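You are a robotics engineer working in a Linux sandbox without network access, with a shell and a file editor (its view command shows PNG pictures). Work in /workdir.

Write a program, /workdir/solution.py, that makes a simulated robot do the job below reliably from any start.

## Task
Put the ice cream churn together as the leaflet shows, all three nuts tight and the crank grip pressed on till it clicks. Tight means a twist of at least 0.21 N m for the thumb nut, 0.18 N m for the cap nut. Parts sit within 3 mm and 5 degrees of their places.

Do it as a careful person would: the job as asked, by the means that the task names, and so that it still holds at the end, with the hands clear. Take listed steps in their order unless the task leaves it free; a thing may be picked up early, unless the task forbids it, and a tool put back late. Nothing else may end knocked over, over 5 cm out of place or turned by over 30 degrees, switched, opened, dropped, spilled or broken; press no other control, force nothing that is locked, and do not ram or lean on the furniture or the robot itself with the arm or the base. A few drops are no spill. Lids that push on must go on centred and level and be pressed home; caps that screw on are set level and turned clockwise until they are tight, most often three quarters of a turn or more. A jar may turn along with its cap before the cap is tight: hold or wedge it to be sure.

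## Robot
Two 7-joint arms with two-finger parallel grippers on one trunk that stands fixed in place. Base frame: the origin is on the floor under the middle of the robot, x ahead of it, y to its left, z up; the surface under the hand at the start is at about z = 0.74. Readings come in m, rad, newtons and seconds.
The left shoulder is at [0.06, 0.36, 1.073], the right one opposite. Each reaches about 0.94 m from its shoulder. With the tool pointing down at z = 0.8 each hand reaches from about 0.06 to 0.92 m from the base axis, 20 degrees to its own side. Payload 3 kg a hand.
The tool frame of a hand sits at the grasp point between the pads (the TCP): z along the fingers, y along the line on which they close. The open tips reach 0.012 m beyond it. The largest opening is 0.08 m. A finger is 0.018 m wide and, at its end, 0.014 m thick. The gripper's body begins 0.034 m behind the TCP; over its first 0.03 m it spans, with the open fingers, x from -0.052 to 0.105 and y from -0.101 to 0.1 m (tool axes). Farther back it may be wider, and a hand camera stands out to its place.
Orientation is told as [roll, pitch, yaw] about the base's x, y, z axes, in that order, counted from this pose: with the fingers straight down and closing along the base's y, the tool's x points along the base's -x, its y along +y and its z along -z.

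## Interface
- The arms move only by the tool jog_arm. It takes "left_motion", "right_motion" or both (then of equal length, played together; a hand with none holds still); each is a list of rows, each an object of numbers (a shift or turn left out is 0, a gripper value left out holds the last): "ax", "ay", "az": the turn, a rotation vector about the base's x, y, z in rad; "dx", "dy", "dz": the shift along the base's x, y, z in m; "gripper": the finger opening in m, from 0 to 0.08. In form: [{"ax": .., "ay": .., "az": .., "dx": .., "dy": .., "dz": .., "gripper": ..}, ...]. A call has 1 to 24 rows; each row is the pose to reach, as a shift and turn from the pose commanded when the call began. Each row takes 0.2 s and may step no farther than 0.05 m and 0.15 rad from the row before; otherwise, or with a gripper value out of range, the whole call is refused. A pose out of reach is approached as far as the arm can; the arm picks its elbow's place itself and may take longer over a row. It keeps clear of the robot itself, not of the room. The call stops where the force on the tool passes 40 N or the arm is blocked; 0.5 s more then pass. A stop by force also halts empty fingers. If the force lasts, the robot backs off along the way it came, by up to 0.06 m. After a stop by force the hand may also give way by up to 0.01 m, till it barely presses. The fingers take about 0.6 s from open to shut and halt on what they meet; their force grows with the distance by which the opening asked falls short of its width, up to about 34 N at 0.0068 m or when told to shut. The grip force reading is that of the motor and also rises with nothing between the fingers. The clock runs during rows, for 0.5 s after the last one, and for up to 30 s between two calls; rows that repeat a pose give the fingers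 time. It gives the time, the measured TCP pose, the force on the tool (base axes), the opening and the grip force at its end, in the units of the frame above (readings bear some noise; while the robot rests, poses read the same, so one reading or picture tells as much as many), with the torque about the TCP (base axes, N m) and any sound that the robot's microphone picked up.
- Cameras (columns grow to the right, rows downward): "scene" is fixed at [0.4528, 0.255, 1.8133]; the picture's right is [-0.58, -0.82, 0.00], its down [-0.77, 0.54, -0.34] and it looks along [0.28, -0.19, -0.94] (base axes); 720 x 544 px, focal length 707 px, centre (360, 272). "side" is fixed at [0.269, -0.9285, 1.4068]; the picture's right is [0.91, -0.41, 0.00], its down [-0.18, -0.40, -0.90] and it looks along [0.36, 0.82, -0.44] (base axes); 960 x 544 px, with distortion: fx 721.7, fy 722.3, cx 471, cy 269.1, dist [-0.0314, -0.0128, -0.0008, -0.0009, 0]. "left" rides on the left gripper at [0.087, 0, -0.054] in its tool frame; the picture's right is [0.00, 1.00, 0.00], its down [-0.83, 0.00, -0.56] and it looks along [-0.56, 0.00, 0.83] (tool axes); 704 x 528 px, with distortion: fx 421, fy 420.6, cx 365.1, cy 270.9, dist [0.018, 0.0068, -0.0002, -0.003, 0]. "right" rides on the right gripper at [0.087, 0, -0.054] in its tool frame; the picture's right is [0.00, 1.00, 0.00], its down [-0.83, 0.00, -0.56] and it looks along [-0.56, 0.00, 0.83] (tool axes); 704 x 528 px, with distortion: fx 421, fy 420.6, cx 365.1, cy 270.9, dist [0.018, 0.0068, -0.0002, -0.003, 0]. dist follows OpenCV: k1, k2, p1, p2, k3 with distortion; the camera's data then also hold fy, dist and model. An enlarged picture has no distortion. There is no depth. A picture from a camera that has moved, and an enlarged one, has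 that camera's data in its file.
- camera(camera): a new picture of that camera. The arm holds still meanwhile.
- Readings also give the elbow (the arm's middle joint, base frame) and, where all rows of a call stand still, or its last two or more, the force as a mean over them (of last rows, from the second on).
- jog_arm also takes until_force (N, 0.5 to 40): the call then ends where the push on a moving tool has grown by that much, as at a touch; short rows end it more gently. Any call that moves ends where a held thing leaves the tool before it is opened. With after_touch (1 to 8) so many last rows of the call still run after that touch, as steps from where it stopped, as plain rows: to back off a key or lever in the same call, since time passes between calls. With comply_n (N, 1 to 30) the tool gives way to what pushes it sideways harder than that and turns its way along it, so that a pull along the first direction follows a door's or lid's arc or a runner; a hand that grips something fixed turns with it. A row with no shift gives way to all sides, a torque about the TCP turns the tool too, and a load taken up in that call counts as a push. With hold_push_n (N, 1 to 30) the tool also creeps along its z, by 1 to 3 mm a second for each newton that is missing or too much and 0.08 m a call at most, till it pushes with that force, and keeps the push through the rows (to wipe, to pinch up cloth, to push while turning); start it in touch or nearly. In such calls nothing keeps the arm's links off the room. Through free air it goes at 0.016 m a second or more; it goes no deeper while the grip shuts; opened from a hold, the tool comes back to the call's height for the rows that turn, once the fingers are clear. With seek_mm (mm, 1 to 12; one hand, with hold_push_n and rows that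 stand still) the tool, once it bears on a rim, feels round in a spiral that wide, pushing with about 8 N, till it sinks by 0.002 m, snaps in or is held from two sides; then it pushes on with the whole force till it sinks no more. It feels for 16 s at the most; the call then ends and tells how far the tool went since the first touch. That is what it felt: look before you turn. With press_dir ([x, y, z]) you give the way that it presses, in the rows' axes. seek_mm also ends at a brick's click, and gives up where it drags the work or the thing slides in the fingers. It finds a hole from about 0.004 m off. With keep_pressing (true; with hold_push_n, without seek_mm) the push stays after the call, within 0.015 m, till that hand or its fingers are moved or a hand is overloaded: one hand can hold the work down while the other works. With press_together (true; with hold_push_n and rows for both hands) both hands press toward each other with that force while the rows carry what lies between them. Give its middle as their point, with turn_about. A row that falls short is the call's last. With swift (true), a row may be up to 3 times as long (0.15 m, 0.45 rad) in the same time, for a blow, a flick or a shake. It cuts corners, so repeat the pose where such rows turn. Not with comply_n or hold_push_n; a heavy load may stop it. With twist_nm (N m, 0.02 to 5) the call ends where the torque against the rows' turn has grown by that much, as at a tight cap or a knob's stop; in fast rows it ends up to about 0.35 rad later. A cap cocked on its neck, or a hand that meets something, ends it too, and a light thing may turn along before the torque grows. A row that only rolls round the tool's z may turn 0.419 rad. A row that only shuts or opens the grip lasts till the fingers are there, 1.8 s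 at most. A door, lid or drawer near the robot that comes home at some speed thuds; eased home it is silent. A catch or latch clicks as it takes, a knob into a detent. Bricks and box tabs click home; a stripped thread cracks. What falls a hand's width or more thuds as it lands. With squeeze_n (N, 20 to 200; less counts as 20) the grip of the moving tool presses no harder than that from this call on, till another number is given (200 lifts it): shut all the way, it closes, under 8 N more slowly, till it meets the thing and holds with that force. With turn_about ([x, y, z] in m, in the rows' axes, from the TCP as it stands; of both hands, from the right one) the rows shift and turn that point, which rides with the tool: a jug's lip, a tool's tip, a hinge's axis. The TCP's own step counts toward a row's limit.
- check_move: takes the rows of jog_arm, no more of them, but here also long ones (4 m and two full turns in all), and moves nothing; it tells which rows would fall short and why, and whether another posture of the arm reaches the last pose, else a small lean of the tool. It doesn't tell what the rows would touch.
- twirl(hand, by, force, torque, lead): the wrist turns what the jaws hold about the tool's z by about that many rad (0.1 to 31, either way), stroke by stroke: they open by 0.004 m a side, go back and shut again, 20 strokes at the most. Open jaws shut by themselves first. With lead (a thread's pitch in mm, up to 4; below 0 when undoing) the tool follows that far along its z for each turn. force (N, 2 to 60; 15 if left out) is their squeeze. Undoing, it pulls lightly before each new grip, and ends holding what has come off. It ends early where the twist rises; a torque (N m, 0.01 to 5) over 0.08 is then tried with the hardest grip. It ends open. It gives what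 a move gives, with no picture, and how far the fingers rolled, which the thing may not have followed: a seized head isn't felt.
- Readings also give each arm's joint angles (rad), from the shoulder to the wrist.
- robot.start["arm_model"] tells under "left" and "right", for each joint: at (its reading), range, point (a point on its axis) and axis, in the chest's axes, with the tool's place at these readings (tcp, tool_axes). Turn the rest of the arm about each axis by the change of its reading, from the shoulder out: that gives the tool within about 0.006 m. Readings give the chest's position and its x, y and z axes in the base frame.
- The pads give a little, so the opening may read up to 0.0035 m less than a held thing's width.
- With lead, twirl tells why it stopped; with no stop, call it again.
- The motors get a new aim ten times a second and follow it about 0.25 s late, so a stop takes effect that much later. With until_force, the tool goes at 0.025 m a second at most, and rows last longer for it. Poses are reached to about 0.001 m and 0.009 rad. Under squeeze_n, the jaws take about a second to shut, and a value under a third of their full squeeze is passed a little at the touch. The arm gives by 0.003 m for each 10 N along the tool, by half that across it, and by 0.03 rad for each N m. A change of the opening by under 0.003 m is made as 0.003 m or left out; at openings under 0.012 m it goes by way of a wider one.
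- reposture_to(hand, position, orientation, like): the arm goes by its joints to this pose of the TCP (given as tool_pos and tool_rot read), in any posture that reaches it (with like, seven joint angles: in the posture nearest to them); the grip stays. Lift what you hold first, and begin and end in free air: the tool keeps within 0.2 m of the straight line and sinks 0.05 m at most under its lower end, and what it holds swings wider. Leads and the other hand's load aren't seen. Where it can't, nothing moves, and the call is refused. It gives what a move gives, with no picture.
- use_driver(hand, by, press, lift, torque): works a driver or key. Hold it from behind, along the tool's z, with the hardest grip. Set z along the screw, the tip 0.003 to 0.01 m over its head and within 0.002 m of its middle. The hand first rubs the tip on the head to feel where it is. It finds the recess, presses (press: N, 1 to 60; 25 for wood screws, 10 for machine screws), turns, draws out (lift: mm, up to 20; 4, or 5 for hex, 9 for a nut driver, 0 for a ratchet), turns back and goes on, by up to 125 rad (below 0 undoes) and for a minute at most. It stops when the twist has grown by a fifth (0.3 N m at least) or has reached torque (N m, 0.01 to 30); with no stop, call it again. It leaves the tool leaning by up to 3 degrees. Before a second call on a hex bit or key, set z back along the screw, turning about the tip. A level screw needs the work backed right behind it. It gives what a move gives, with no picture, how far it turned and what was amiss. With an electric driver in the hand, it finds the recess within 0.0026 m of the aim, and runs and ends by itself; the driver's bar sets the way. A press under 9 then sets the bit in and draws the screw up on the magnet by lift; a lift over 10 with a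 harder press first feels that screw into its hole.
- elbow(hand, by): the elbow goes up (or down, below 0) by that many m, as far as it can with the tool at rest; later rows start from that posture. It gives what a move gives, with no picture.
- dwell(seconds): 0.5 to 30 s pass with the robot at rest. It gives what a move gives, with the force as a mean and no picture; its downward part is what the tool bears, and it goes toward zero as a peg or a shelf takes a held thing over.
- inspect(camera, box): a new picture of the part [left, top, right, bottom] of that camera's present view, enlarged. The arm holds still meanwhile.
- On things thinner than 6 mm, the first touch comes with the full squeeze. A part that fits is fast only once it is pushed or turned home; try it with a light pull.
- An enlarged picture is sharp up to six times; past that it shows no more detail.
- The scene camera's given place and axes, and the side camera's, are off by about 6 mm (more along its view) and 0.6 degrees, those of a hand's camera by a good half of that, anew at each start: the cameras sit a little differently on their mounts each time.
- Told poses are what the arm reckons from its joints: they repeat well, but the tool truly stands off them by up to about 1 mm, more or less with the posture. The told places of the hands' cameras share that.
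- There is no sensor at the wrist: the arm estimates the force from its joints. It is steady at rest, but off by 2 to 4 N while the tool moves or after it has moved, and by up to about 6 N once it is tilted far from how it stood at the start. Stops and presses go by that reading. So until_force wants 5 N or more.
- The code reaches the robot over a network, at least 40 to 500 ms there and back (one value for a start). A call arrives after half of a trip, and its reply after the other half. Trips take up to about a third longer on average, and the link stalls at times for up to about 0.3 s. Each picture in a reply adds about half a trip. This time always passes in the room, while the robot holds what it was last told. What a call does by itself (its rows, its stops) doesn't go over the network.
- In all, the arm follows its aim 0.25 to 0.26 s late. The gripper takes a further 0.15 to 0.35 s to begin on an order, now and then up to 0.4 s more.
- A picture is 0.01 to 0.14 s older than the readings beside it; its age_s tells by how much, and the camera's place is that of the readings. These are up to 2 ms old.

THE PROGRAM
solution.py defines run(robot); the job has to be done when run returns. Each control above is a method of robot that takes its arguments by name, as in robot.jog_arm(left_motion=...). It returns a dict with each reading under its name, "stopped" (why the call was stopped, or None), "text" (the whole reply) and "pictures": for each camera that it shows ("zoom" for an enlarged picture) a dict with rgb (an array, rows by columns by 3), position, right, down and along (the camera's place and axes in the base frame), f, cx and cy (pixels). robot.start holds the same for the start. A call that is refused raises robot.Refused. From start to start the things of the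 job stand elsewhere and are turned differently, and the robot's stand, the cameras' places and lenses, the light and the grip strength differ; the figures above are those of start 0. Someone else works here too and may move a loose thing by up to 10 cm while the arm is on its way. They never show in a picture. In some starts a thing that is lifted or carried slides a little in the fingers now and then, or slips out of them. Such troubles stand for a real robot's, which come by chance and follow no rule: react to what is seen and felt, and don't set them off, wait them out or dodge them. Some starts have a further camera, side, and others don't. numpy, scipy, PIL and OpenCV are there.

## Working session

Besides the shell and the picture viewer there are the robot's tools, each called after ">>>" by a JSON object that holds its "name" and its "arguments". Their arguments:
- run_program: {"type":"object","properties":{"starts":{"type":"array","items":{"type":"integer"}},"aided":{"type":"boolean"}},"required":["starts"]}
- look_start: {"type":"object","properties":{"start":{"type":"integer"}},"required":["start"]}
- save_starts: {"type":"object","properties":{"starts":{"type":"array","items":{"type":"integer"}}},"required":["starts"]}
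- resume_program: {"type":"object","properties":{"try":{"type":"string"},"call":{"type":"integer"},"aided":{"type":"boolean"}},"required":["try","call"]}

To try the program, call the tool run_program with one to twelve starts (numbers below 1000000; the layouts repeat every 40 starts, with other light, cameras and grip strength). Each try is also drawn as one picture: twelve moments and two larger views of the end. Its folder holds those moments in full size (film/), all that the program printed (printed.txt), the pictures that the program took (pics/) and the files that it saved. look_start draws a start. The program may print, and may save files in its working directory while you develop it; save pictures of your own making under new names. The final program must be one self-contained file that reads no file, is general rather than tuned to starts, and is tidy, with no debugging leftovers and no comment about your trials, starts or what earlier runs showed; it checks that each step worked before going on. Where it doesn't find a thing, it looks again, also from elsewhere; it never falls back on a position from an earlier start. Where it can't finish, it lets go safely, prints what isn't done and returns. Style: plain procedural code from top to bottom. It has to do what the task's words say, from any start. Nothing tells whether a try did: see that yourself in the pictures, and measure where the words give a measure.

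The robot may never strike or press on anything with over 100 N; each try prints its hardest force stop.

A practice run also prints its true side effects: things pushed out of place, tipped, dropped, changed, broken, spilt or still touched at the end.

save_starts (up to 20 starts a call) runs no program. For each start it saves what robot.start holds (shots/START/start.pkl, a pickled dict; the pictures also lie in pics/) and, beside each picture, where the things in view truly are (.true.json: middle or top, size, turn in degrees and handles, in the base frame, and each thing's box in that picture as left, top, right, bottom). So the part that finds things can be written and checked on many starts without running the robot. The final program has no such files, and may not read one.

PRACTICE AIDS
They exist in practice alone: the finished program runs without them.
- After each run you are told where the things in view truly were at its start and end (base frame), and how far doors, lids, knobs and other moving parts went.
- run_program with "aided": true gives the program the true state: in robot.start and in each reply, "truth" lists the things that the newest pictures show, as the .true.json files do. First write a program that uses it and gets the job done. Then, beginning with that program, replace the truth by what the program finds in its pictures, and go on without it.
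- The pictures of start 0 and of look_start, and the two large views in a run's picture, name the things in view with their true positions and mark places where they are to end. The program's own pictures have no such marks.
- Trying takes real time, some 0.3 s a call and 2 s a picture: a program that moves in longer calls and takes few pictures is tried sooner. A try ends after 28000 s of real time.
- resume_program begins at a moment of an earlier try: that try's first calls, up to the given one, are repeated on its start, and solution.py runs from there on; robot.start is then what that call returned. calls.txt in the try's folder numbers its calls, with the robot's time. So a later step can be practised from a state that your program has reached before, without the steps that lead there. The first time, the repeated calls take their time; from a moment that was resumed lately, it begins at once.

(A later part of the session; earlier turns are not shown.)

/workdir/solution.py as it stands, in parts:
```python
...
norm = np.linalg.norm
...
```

>>> {"name": "run_program", "arguments": {"starts": [63,64,65,66,67,68,69,70,36,37,38,39]}}

```text
start 63: the program ran to its end; ended at 1429 s after 484 calls; force stops 0; side effects: none; picture: runs/062_start63/film.png
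truly, at the start (base frame, m): churn tub middle [0.794, 0.142, 0.821], turned -94.0 degrees; churn canister middle [0.682, 0.346, 0.79], turned -78.0 degrees; dasher middle [0.804, 0.321, 0.82], turned -87.0 degrees; canister lid middle [0.768, 0.478, 0.753], turned -110.0 degrees; churn bridge middle [0.708, -0.037, 0.746], turned 9.0 degrees; churn crank middle [0.841, -0.146, 0.758], turned -80.0 degrees; thumb nut middle [0.588, -0.117, 0.747], turned -83.0 degrees; thumb nut middle [0.67, -0.123, 0.747], turned -87.0 degrees; cap nut middle [0.791, -0.115, 0.75], turned -92.0 degrees; crank grip middle [0.633, -0.19, 0.763], turned -119.0 degrees; dasher stand middle [0.804, 0.321, 0.751], turned -87.0 degrees
truly, at the end (base frame, m): churn tub middle [0.78, 0.144, 0.821], turned -98.0 degrees; churn canister middle [0.781, 0.144, 0.804], turned -161.0 degrees; dasher middle [0.781, 0.144, 0.834], turned -103.0 degrees; canister lid middle [0.781, 0.144, 0.859], turned -119.0 degrees; churn bridge middle [0.78, 0.145, 0.882], turned 81.0 degrees; churn crank middle [0.754, 0.148, 0.908], turned 171.0 degrees; thumb nut middle [0.766, 0.049, 0.895], turned -125.0 degrees; thumb nut middle [0.794, 0.239, 0.895], turned -39.0 degrees; cap nut middle [0.78, 0.144, 0.911], turned -113.0 degrees; crank grip middle [0.725, 0.152, 0.923], turned 156.0 degrees; jar lid middle [0.676, -0.705, 0.76], turned -90.0 degrees; dasher stand middle [0.804, 0.321, 0.751], turned -87.0 degrees
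The first nut is home and bears a twist of 0.36 N m.
The second nut is home and bears a twist of 0.34 N m.
The cap nut is home and bears a twist of 0.37 N m.
The churn is put together.

start 64: the program ran to its end; ended at 1345 s after 476 calls; force stops 0; side effects: none; picture: runs/062_start64/film.png
truly, at the start (base frame, m): churn tub middle [0.792, 0.158, 0.821], turned -95.0 degrees; churn canister middle [0.605, 0.27, 0.79], turned -89.0 degrees; dasher middle [0.893, 0.342, 0.82], turned -109.0 degrees; canister lid middle [0.698, 0.506, 0.753], turned -114.0 degrees; churn bridge middle [0.707, -0.001, 0.746], turned -3.0 degrees; churn crank middle [0.803, -0.087, 0.758], turned -68.0 degrees; thumb nut middle [0.61, -0.071, 0.747], turned -103.0 degrees; thumb nut middle [0.68, -0.156, 0.747], turned -55.0 degrees; cap nut middle [0.723, -0.096, 0.75], turned -97.0 degrees; crank grip middle [0.804, -0.212, 0.763], turned -102.0 degrees
truly, at the end (base frame, m): churn tub middle [0.791, 0.158, 0.821], turned -96.0 degrees; churn canister middle [0.792, 0.159, 0.804], turned -169.0 degrees; dasher middle [0.791, 0.158, 0.834], turned -96.0 degrees; canister lid middle [0.792, 0.158, 0.859], turned -165.0 degrees; churn bridge middle [0.791, 0.159, 0.882], turned -96.0 degrees; churn crank middle [0.764, 0.161, 0.908], turned 175.0 degrees; thumb nut middle [0.781, 0.063, 0.895], turned -110.0 degrees; thumb nut middle [0.8, 0.254, 0.895], turned -160.0 degrees; cap nut middle [0.79, 0.158, 0.911], turned -160.0 degrees; crank grip middle [0.735, 0.163, 0.923], turned 161.0 degrees; jar lid middle [0.676, -0.705, 0.76], turned -90.0 degrees
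The first nut is home and bears a twist of 0.39 N m.
The second nut is home and bears a twist of 0.34 N m.
The cap nut is home and bears a twist of 0.36 N m.
The churn is put together.

start 65: the program ran to its end; ended at 2125 s after 875 calls; force stops 1, the hardest at 40 N; side effects: none; picture: runs/062_start65/film.png
truly, at the start (base frame, m): churn tub middle [0.76, 0.131, 0.821], turned -91.0 degrees; churn canister middle [0.666, 0.336, 0.79], turned -80.0 degrees; dasher middle [0.822, 0.345, 0.82], turned -83.0 degrees; canister lid middle [0.768, 0.498, 0.753], turned -86.0 degrees; churn bridge middle [0.755, -0.036, 0.746], turned -8.0 degrees; churn crank middle [0.837, -0.163, 0.758], turned -113.0 degrees; thumb nut middle [0.587, -0.032, 0.747], turned -110.0 degrees; thumb nut middle [0.618, -0.104, 0.747], turned -80.0 degrees; cap nut middle [0.679, -0.135, 0.75], turned -65.0 degrees; crank grip middle [0.706, -0.218, 0.763], turned -79.0 degrees; dasher stand middle [0.823, 0.345, 0.751], turned -83.0 degrees
truly, at the end (base frame, m): churn tub middle [0.77, 0.156, 0.821], turned -99.0 degrees; churn canister middle [0.771, 0.155, 0.804], turned -165.0 degrees; dasher middle [0.77, 0.155, 0.834], turned -99.0 degrees; canister lid middle [0.771, 0.155, 0.86], turned -154.0 degrees; churn bridge middle [0.771, 0.155, 0.882], turned -99.0 degrees; churn crank middle [0.743, 0.159, 0.908], turned 172.0 degrees; thumb nut middle [0.785, 0.251, 0.895], turned -100.0 degrees; thumb nut middle [0.755, 0.061, 0.895], turned -133.0 degrees; cap nut middle [0.769, 0.155, 0.911], turned 2.0 degrees; crank grip middle [0.714, 0.163, 0.923], turned -160.0 degrees; jar lid middle [0.676, -0.705, 0.76], turned -90.0 degrees
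Setback while trying to tighten the first thumb nut: the first nut does not come tight
Setback while trying to tighten the first thumb nut: the first nut could not be made out from close by
Setback while trying to tighten the first thumb nut: the first nut could not be made out from close by
The first nut is home and bears a twist of 0.32 N m.
The second nut is home and bears a twist of 0.44 N m.
The cap nut is home and bears a twist of 0.36 N m.
The churn is put together.

start 66: the program ran to its end; ended at 1504 s after 505 calls; force stops 0; side effects: none; picture: runs/062_start66/film.png
truly, at the start (base frame, m): churn tub middle [0.716, 0.146, 0.821], turned -80.0 degrees; churn canister middle [0.633, 0.355, 0.79], turned -81.0 degrees; dasher middle [0.861, 0.356, 0.82], turned -79.0 degrees; canister lid middle [0.791, 0.508, 0.753], turned -82.0 degrees; churn bridge middle [0.801, -0.021, 0.746], turned -7.0 degrees; churn crank middle [0.86, -0.171, 0.758], turned -65.0 degrees; thumb nut middle [0.574, -0.108, 0.747], turned -107.0 degrees; thumb nut middle [0.654, -0.135, 0.747], turned -55.0 degrees; cap nut middle [0.753, -0.082, 0.75], turned -91.0 degrees; crank grip middle [0.799, -0.182, 0.763], turned -91.0 degrees
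truly, at the end (base frame, m): churn tub middle [0.691, 0.155, 0.821], turned -86.0 degrees; churn canister middle [0.692, 0.155, 0.804], turned -110.0 degrees; dasher middle [0.692, 0.155, 0.834], turned -86.0 degrees; canister lid middle [0.692, 0.155, 0.86], turned -96.0 degrees; churn bridge middle [0.692, 0.155, 0.882], turned -86.0 degrees; churn crank middle [0.665, 0.153, 0.908], turned -176.0 degrees; thumb nut middle [0.698, 0.059, 0.895], turned -118.0 degrees; thumb nut middle [0.685, 0.251, 0.895], turned -46.0 degrees; cap nut middle [0.691, 0.155, 0.911], turned -152.0 degrees; crank grip middle [0.636, 0.151, 0.923], turned -163.0 degrees; jar lid middle [0.676, -0.705, 0.76], turned -90.0 degrees
Setback while trying to press on the lid: the fingers did not get hold of the lid
The first nut is home and bears a twist of 0.41 N m.
The second nut is home and bears a twist of 0.34 N m.
The cap nut is home and bears a twist of 0.36 N m.
The churn is put together.

start 67: the program ran to its end; ended at 1393 s after 461 calls; force stops 0; side effects: none; picture: runs/062_start67/film.png
truly, at the start (base frame, m): churn tub middle [0.717, 0.134, 0.821], turned -82.0 degrees; churn canister middle [0.61, 0.348, 0.79], turned -97.0 degrees; dasher middle [0.772, 0.356, 0.82], turned -106.0 degrees; canister lid middle [0.716, 0.484, 0.753], turned -84.0 degrees; churn bridge middle [0.767, -0.035, 0.746], turned -4.0 degrees; churn crank middle [0.805, -0.141, 0.758], turned -71.0 degrees; thumb nut middle [0.58, -0.105, 0.747], turned -86.0 degrees; thumb nut middle [0.635, -0.129, 0.747], turned -101.0 degrees; cap nut middle [0.743, -0.113, 0.75], turned -90.0 degrees; crank grip middle [0.692, -0.121, 0.763], turned -60.0 degrees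; dasher stand middle [0.772, 0.356, 0.751], turned -106.0 degrees
truly, at the end (base frame, m): churn tub middle [0.683, 0.142, 0.821], turned -89.0 degrees; churn canister middle [0.684, 0.142, 0.804], turned 158.0 degrees; dasher middle [0.683, 0.143, 0.834], turned -89.0 degrees; canister lid middle [0.684, 0.142, 0.859], turned -144.0 degrees; churn bridge middle [0.683, 0.143, 0.882], turned 91.0 degrees; churn crank middle [0.656, 0.143, 0.908], turned -179.0 degrees; thumb nut middle [0.685, 0.046, 0.895], turned -178.0 degrees; thumb nut middle [0.681, 0.238, 0.895], turned -152.0 degrees; cap nut middle [0.682, 0.143, 0.911], turned -139.0 degrees; crank grip middle [0.627, 0.142, 0.923], turned -139.0 degrees; dasher stand middle [0.772, 0.356, 0.751], turned -106.0 degrees; jar lid middle [0.676, -0.705, 0.76], turned -90.0 degrees
The first nut is home and bears a twist of 0.43 N m.
The second nut is home and bears a twist of 0.45 N m.
The cap nut is home and bears a twist of 0.40 N m.
The churn is put together.

start 68: the program ran to its end; ended at 1781 s after 567 calls; force stops 0; side effects: none; picture: runs/062_start68/film.png
truly, at the start (base frame, m): churn tub middle [0.765, 0.128, 0.821], turned -95.0 degrees; churn canister middle [0.621, 0.318, 0.79], turned -103.0 degrees; dasher middle [0.799, 0.322, 0.82], turned -92.0 degrees; canister lid middle [0.686, 0.497, 0.753], turned -97.0 degrees; churn bridge middle [0.706, -0.04, 0.746], turned -8.0 degrees; churn crank middle [0.885, -0.086, 0.758], turned -61.0 degrees; thumb nut middle [0.642, -0.117, 0.747], turned -112.0 degrees; thumb nut middle [0.693, -0.146, 0.747], turned -81.0 degrees; cap nut middle [0.766, -0.116, 0.75], turned -104.0 degrees; crank grip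 middle [0.824, -0.205, 0.763], turned -107.0 degrees; dasher stand middle [0.799, 0.322, 0.751], turned -92.0 degrees
truly, at the end (base frame, m): churn tub middle [0.762, 0.128, 0.821], turned -97.0 degrees; churn canister middle [0.763, 0.128, 0.804], turned 169.0 degrees; dasher middle [0.763, 0.128, 0.834], turned -98.0 degrees; canister lid middle [0.763, 0.128, 0.859], turned -169.0 degrees; churn bridge middle [0.763, 0.128, 0.882], turned -97.0 degrees; churn crank middle [0.736, 0.132, 0.908], turned 172.0 degrees; thumb nut middle [0.775, 0.223, 0.895], turned -123.0 degrees; thumb nut middle [0.75, 0.033, 0.895], turned -173.0 degrees; cap nut middle [0.762, 0.128, 0.911], turned -37.0 degrees; crank grip middle [0.707, 0.136, 0.923], turned 159.0 degrees; dasher stand middle [0.799, 0.322, 0.751], turned -92.0 degrees; jar lid middle [0.676, -0.705, 0.76], turned -90.0 degrees
The first nut is home and bears a twist of 0.35 N m.
The second nut is home and bears a twist of 0.34 N m.
The cap nut is home and bears a twist of 0.37 N m.
The churn is put together.

start 69: the program ran to its end; ended at 1372 s after 556 calls; force stops 0; side effects: none; picture: runs/062_start69/film.png
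truly, at the start (base frame, m): churn tub middle [0.791, 0.14, 0.821], turned -76.0 degrees; churn canister middle [0.639, 0.347, 0.79], turned -99.0 degrees; dasher middle [0.774, 0.36, 0.82], turned -85.0 degrees; canister lid middle [0.748, 0.48, 0.753], turned -94.0 degrees; churn bridge middle [0.8, -0.031, 0.746], turned 0.0 degrees; churn crank middle [0.799, -0.163, 0.758], turned -71.0 degrees; thumb nut middle [0.631, -0.099, 0.747], turned -112.0 degrees; thumb nut middle [0.676, -0.19, 0.747], turned -85.0 degrees; cap nut middle [0.724, -0.143, 0.75], turned -101.0 degrees; crank grip middle [0.73, -0.215, 0.763], turned -85.0 degrees; dasher stand middle [0.774, 0.36, 0.751], turned -85.0 degrees
truly, at the end (base frame, m): churn tub middle [0.764, 0.184, 0.821], turned -72.0 degrees; churn canister middle [0.764, 0.183, 0.804], turned 156.0 degrees; dasher middle [0.764, 0.183, 0.834], turned -72.0 degrees; canister lid middle [0.765, 0.183, 0.859], turned -152.0 degrees; churn bridge middle [0.765, 0.183, 0.882], turned -72.0 degrees; churn crank middle [0.738, 0.175, 0.908], turned -161.0 degrees; thumb nut middle [0.794, 0.092, 0.895], turned -115.0 degrees; thumb nut middle [0.734, 0.275, 0.895], turned -147.0 degrees; cap nut middle [0.764, 0.183, 0.911], turned -147.0 degrees; crank grip middle [0.711, 0.165, 0.923], turned -146.0 degrees; dasher stand middle [0.774, 0.36, 0.751], turned -85.0 degrees; jar lid middle [0.676, -0.705, 0.76], turned -90.0 degrees
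The first nut is home and bears a twist of 0.34 N m.
The second nut is home and bears a twist of 0.35 N m.
The cap nut is home and bears a twist of 0.38 N m.
The churn is put together.

start 70: the program ran to its end; ended at 1589 s after 614 calls; force stops 0; side effects: none; picture: runs/062_start70/film.png
truly, at the start (base frame, m): churn tub middle [0.768, 0.151, 0.821], turned -99.0 degrees; churn canister middle [0.639, 0.347, 0.79], turned -101.0 degrees; dasher middle [0.846, 0.352, 0.82], turned -109.0 degrees; canister lid middle [0.742, 0.487, 0.753], turned -85.0 degrees; churn bridge middle [0.7, -0.038, 0.746], turned -6.0 degrees; churn crank middle [0.83, -0.154, 0.758], turned -63.0 degrees; thumb nut middle [0.614, 0.02, 0.747], turned -96.0 degrees; thumb nut middle [0.649, -0.118, 0.747], turned -56.0 degrees; cap nut middle [0.704, -0.099, 0.75], turned -119.0 degrees; crank grip middle [0.668, -0.211, 0.763], turned -59.0 degrees
truly, at the end (base frame, m): churn tub middle [0.767, 0.15, 0.821], turned -100.0 degrees; churn canister middle [0.767, 0.149, 0.804], turned 52.0 degrees; dasher middle [0.767, 0.149, 0.834], turned -101.0 degrees; canister lid middle [0.767, 0.149, 0.859], turned -134.0 degrees; churn bridge middle [0.767, 0.149, 0.882], turned -100.0 degrees; churn crank middle [0.74, 0.154, 0.908], turned 170.0 degrees; thumb nut middle [0.749, 0.056, 0.895], turned -178.0 degrees; thumb nut middle [0.784, 0.244, 0.895], turned -105.0 degrees; cap nut middle [0.766, 0.149, 0.911], turned -180.0 degrees; crank grip middle [0.711, 0.159, 0.923], turned -147.0 degrees; jar lid middle [0.676, -0.705, 0.76], turned -90.0 degrees
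Setback while trying to seat the canister: the canister slipped out of the fingers
Setback while trying to seat the canister: the canister could not be made out from close by
The first nut is home and bears a twist of 0.32 N m.
The second nut is home and bears a twist of 0.38 N m.
The cap nut is home and bears a twist of 0.34 N m.
The churn is put together.

start 36: the program ran to its end; ended at 2266 s after 732 calls; force stops 0; side effects: none; picture: runs/062_start36/film.png
truly, at the start (base frame, m): churn tub middle [0.713, 0.144, 0.821], turned -95.0 degrees; churn canister middle [0.678, 0.326, 0.79], turned -85.0 degrees; dasher middle [0.833, 0.351, 0.82], turned -104.0 degrees; canister lid middle [0.647, 0.453, 0.753], turned -98.0 degrees; churn bridge middle [0.73, -0.015, 0.746], turned 4.0 degrees; churn crank middle [0.889, -0.144, 0.758], turned -54.0 degrees; thumb nut middle [0.577, -0.079, 0.747], turned -69.0 degrees; thumb nut middle [0.659, -0.181, 0.747], turned -80.0 degrees; cap nut middle [0.764, -0.138, 0.75], turned -65.0 degrees; crank grip middle [0.639, -0.076, 0.763], turned -122.0 degrees
truly, at the end (base frame, m): churn tub middle [0.752, 0.151, 0.821], turned -93.0 degrees; churn canister middle [0.753, 0.151, 0.804], turned 166.0 degrees; dasher middle [0.753, 0.151, 0.834], turned -94.0 degrees; canister lid middle [0.753, 0.151, 0.859], turned -163.0 degrees; churn bridge middle [0.753, 0.151, 0.882], turned -93.0 degrees; churn crank middle [0.726, 0.152, 0.908], turned 177.0 degrees; thumb nut middle [0.748, 0.056, 0.895], turned 175.0 degrees; thumb nut middle [0.757, 0.247, 0.895], turned -169.0 degrees; cap nut middle [0.752, 0.151, 0.911], turned 90.0 degrees; crank grip middle [0.697, 0.154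, 0.923], turned 146.0 degrees; jar lid middle [0.676, -0.705, 0.76], turned -90.0 degrees
Setback while trying to tighten the first thumb nut: the first nut slipped out of the fingers
Setback while trying to tighten the first thumb nut: the first nut slipped out of the fingers
Setback while trying to tighten the first thumb nut: the first nut slipped out of the fingers
The first nut is home and bears a twist of 0.36 N m.
Setback while trying to tighten the second thumb nut: the fingers did not get hold of the second nut
Setback while trying to tighten the second thumb nut: the second nut slipped out of the fingers
The second nut is home and bears a twist of 0.34 N m.
Setback while trying to tighten the cap nut: the cap nut is not between the jaws
The cap nut is home and bears a twist of 0.49 N m.
The churn is put together.

start 37: the program ran to its end; ended at 1642 s after 494 calls; force stops 0; side effects: none; picture: runs/062_start37/film.png
truly, at the start (base frame, m): churn tub middle [0.716, 0.152, 0.821], turned -77.0 degrees; churn canister middle [0.607, 0.358, 0.79], turned -79.0 degrees; dasher middle [0.81, 0.347, 0.82], turned -105.0 degrees; canister lid middle [0.746, 0.483, 0.753], turned -118.0 degrees; churn bridge middle [0.797, -0.019, 0.746], turned 4.0 degrees; churn crank middle [0.79, -0.185, 0.758], turned -85.0 degrees; thumb nut middle [0.584, -0.038, 0.747], turned -109.0 degrees; thumb nut middle [0.581, -0.164, 0.747], turned -118.0 degrees; cap nut middle [0.736, -0.097, 0.75], turned -76.0 degrees; crank grip middle [0.688, -0.106, 0.763], turned -84.0 degrees
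truly, at the end (base frame, m): churn tub middle [0.683, 0.153, 0.821], turned -84.0 degrees; churn canister middle [0.684, 0.153, 0.804], turned 165.0 degrees; dasher middle [0.684, 0.152, 0.834], turned -83.0 degrees; canister lid middle [0.684, 0.153, 0.859], turned 171.0 degrees; churn bridge middle [0.684, 0.153, 0.882], turned 96.0 degrees; churn crank middle [0.657, 0.15, 0.908], turned -173.0 degrees; thumb nut middle [0.693, 0.057, 0.895], turned -114.0 degrees; thumb nut middle [0.673, 0.248, 0.895], turned -101.0 degrees; cap nut middle [0.683, 0.152, 0.911], turned -27.0 degrees; crank grip middle [0.628, 0.146, 0.923], turned -167.0 degrees; jar lid middle [0.676, -0.705, 0.76], turned -90.0 degrees; dasher stand middle [0.81, 0.347, 0.751], turned -105.0 degrees
The first nut is home and bears a twist of 0.28 N m.
The second nut is home and bears a twist of 0.36 N m.
The cap nut is home and bears a twist of 0.34 N m.
The churn is put together.

start 38: the program ran to its end; ended at 1555 s after 502 calls; force stops 0; side effects: none; picture: runs/062_start38/film.png
truly, at the start (base frame, m): churn tub middle [0.758, 0.133, 0.821], turned -96.0 degrees; churn canister middle [0.646, 0.348, 0.79], turned -101.0 degrees; dasher middle [0.758, 0.325, 0.82], turned -93.0 degrees; canister lid middle [0.744, 0.513, 0.753], turned -105.0 degrees; churn bridge middle [0.767, -0.038, 0.746], turned -2.0 degrees; churn crank middle [0.924, -0.139, 0.758], turned -108.0 degrees; thumb nut middle [0.581, -0.107, 0.747], turned -59.0 degrees; thumb nut middle [0.686, -0.157, 0.747], turned -114.0 degrees; cap nut middle [0.807, -0.103, 0.75], turned -112.0 degrees; crank grip middle [0.83, -0.168, 0.763], turned -60.0 degrees; dasher stand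 middle [0.758, 0.325, 0.751], turned -93.0 degrees
truly, at the end (base frame, m): churn tub middle [0.787, 0.162, 0.821], turned -95.0 degrees; churn canister middle [0.787, 0.162, 0.804], turned 177.0 degrees; dasher middle [0.787, 0.162, 0.834], turned -96.0 degrees; canister lid middle [0.787, 0.162, 0.859], turned -155.0 degrees; churn bridge middle [0.787, 0.162, 0.882], turned -95.0 degrees; churn crank middle [0.76, 0.165, 0.908], turned 175.0 degrees; thumb nut middle [0.795, 0.258, 0.895], turned -36.0 degrees; thumb nut middle [0.779, 0.066, 0.895], turned -111.0 degrees; cap nut middle [0.786, 0.162, 0.911], turned -159.0 degrees; crank grip middle [0.731, 0.168, 0.924], turned -154.0 degrees; dasher stand middle [0.758, 0.325, 0.751], turned -93.0 degrees; jar lid middle [0.676, -0.705, 0.76], turned -90.0 degrees
The first nut is home and bears a twist of 0.31 N m.
The second nut is home and bears a twist of 0.33 N m.
The cap nut is home and bears a twist of 0.38 N m.
The churn is put together.

start 39: the program ran to its end; ended at 1284 s after 462 calls; force stops 1, the hardest at 40 N; side effects: none; picture: runs/062_start39/film.png
truly, at the start (base frame, m): churn tub middle [0.794, 0.163, 0.821], turned -86.0 degrees; churn canister middle [0.621, 0.339, 0.79], turned -92.0 degrees; dasher middle [0.888, 0.352, 0.82], turned -59.0 degrees; canister lid middle [0.753, 0.483, 0.753], turned -121.0 degrees; churn bridge middle [0.783, -0.038, 0.746], turned -8.0 degrees; churn crank middle [0.832, -0.129, 0.758], turned -92.0 degrees; thumb nut middle [0.6, 0.029, 0.747], turned -67.0 degrees; thumb nut middle [0.631, -0.063, 0.747], turned -87.0 degrees; cap nut middle [0.669, -0.117, 0.75], turned -93.0 degrees; crank grip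 middle [0.65, -0.168, 0.763], turned -113.0 degrees; dasher stand middle [0.888, 0.352, 0.751], turned -59.0 degrees
truly, at the end (base frame, m): churn tub middle [0.777, 0.183, 0.821], turned -85.0 degrees; churn canister middle [0.778, 0.183, 0.804], turned -177.0 degrees; dasher middle [0.778, 0.182, 0.834], turned -86.0 degrees; canister lid middle [0.778, 0.183, 0.859], turned -176.0 degrees; churn bridge middle [0.778, 0.183, 0.882], turned -85.0 degrees; churn crank middle [0.75, 0.181, 0.908], turned -176.0 degrees; thumb nut middle [0.785, 0.087, 0.895], turned -59.0 degrees; thumb nut middle [0.769, 0.278, 0.895], turned -104.0 degrees; cap nut middle [0.777, 0.182, 0.911], turned -80.0 degrees; crank grip middle [0.721, 0.178, 0.923], turned 173.0 degrees; jar lid middle [0.676, -0.705, 0.76], turned -90.0 degrees
The first nut is home and bears a twist of 0.38 N m.
The second nut is home and bears a twist of 0.41 N m.
The cap nut is home and bears a twist of 0.34 N m.
The churn is put together.
```

```bash
cd /workdir; cmp solution.py /tmp/solution_v8.py && cmp solution.py runs/062_start39/solution.py && echo same; python3 - <<'EOF'
import numpy as np, glob
from PIL import Image, ImageDraw
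# tub xy,yaw | canister | dasher xy,yaw | lid | bridge xy,yaw | crank xy,yaw | nut | nut | cap | grip  (mm, deg)
D={63:[(780,144,-98),(781,144),(781,144,-103),(781,144),(780,145,81),(754,148,171),(766,49),(794,239),(780,144),(725,152)],
64:[(791,158,-96),(792,159),(791,158,-96),(792,158),(791,159,-96),(764,161,175),(781,63),(800,254),(790,158),(735,163)],
65:[(770,156,-99),(771,155),(770,155,-99),(771,155),(771,155,-99),(743,159,172),(755,61),(785,251),(769,155),(714,163)],
66:[(691,155,-86),(692,155),(692,155,-86),(692,155),(692,155,-86),(665,153,-176),(698,59),(685,251),(691,155),(636,151)],
67:[(683,142,-89),(684,142),(683,143,-89),(684,142),(683,143,91),(656,143,-179),(685,46),(681,238),(682,143),(627,142)],
68:[(762,128,-97),(763,128),(763,128,-98),(763,128),(763,128,-97),(736,132,172),(750,33),(775,223),(762,128),(707,136)],
69:[(764,184,-72),(764,183),(764,183,-72),(765,183),(765,183,-72),(738,175,-161),(794,92),(734,275),(764,183),(711,165)],
70:[(767,150,-100),(767,149),(767,149,-101),(767,149),(767,149,-100),(740,154,170),(749,56),(784,244),(766,149),(711,159)],
36:[(752,151,-93),(753,151),(753,151,-94),(753,151),(753,151,-93),(726,152,177),(748,56),(757,247),(752,151),(697,154)],
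37:[(683,153,-84),(684,153),(684,152,-83),(684,153),(684,153,96),(657,150,-173),(693,57),(673,248),(683,152),(628,146)],
38:[(787,162,-95),(787,162),(787,162,-96),(787,162),(787,162,-95),(760,165,175),(779,66),(795,258),(786,162),(731,168)],
39:[(777,183,-85),(778,183),(778,182,-86),(778,183),(778,183,-85),(750,181,-176),(785,87),(769,278),(777,182),(721,178)]}
w=lambda a,p:(a+p/2)%p-p/2
for s,d in D.items():
    c=np.array(d[0][:2],float); y=np.radians(d[0][2]); ex=np.array([np.cos(y),np.sin(y)]); ey=np.array([-ex[1],ex[0]])
    want=[c,c,c,c,c-26.5*ey,c+96*ex,c-96*ex,c,c-55*ey]
    off=[np.linalg.norm(np.array(p[:2])-q) for p,q in zip(d[1:],want)]
    print(s,'worst offset %.1f mm'%max(off),'dasher %d bridge %d crank %d deg'%(w(d[2][2]-d[0][2],180),w(d[4][2]-d[0][2],180),w(d[5][2]-d[0][2]+90,360)))
M=Image.new('RGB',(1600,900))
for i,s in enumerate(D):
    im=Image.open(sorted(glob.glob(f'runs/062_start{s}/film/11_*'))[0]).convert('RGB'); im.thumbnail((400,300)); ImageDraw.Draw(im).text((4,4),str(s),fill='yellow'); M.paste(im,(i%4*400,i//4*300))
M.save('pics/ends062.png')
EOF
```

```text
same
63 worst offset 1.0 mm dasher -5 bridge -1 crank -1 deg
64 worst offset 1.5 mm dasher 0 bridge 0 crank 1 deg
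65 worst offset 2.3 mm dasher 0 bridge 0 crank 1 deg
66 worst offset 1.0 mm dasher 0 bridge 0 crank 0 deg
67 worst offset 1.5 mm dasher 0 bridge 0 crank 0 deg
68 worst offset 1.4 mm dasher -1 bridge 0 crank -1 deg
69 worst offset 2.1 mm dasher 0 bridge 0 crank 1 deg
70 worst offset 1.9 mm dasher -1 bridge 0 crank 0 deg
36 worst offset 1.3 mm dasher -1 bridge 0 crank 0 deg
37 worst offset 1.4 mm dasher 1 bridge 0 crank 1 deg
38 worst offset 1.7 mm dasher -1 bridge 0 crank 0 deg
39 worst offset 1.4 mm dasher -1 bridge 0 crank -1 deg
```

View /workdir/pics/ends062.png

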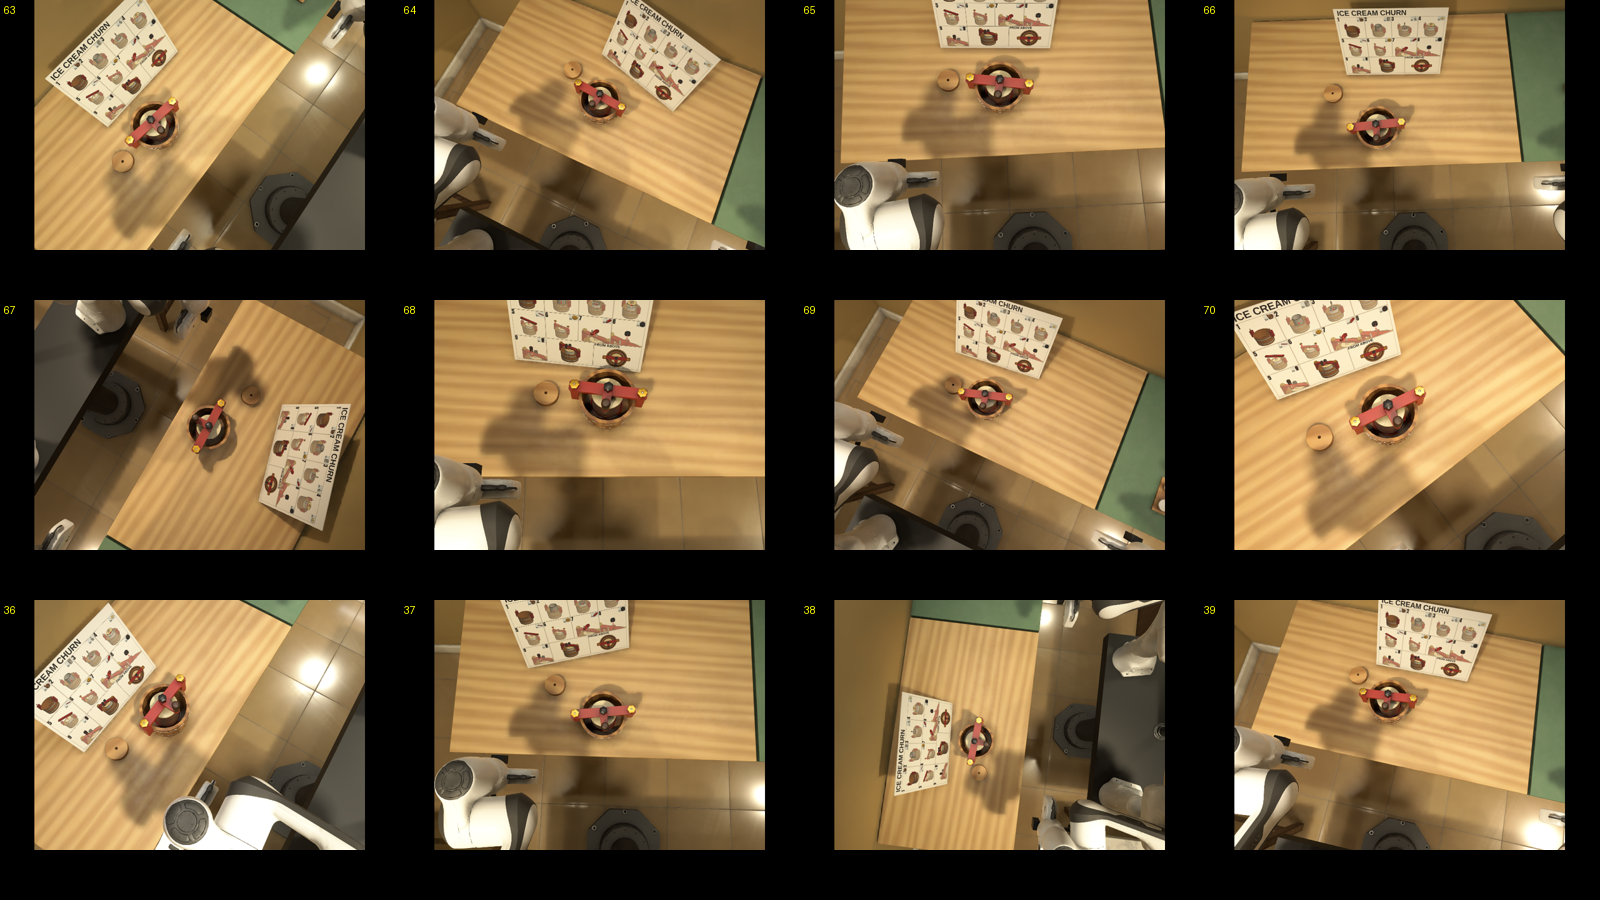

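View /workdir/runs/062_start65/film.png

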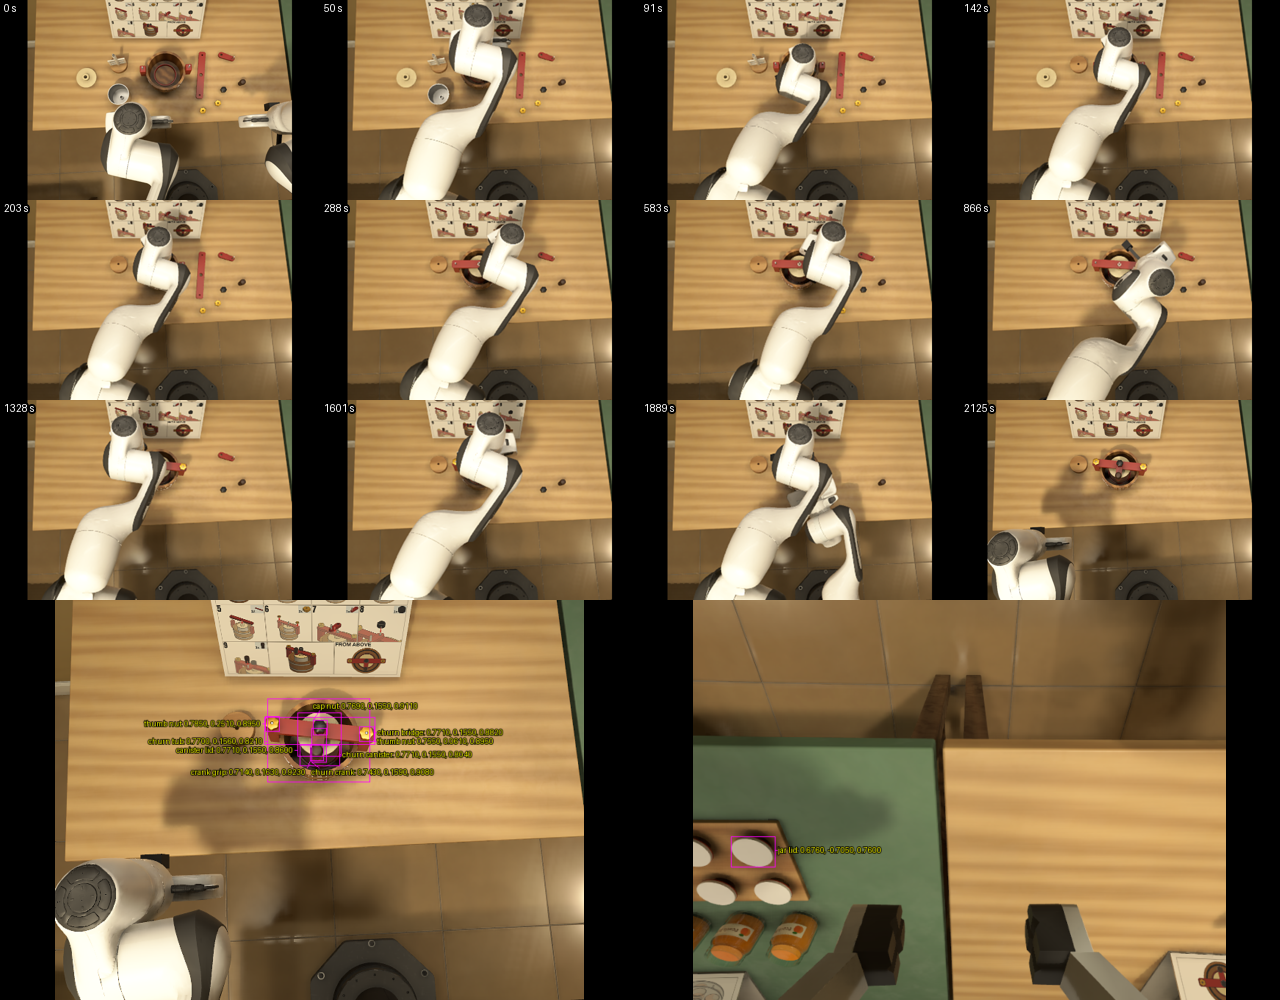

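```bash
cd /workdir && cmp solution.py /tmp/solution_v8.py && echo identical && python3 -m py_compile solution.py && echo compiles && wc -l solution.py && grep -nE "open\(|pickle|truth|imread|imwrite|np\.load|np\.save" solution.py; ls -d */ | head -30
```

```text
identical
compiles
1917 solution.py
__pycache__/
dev/
pics/
runs/
shots/
src/
start0/
```

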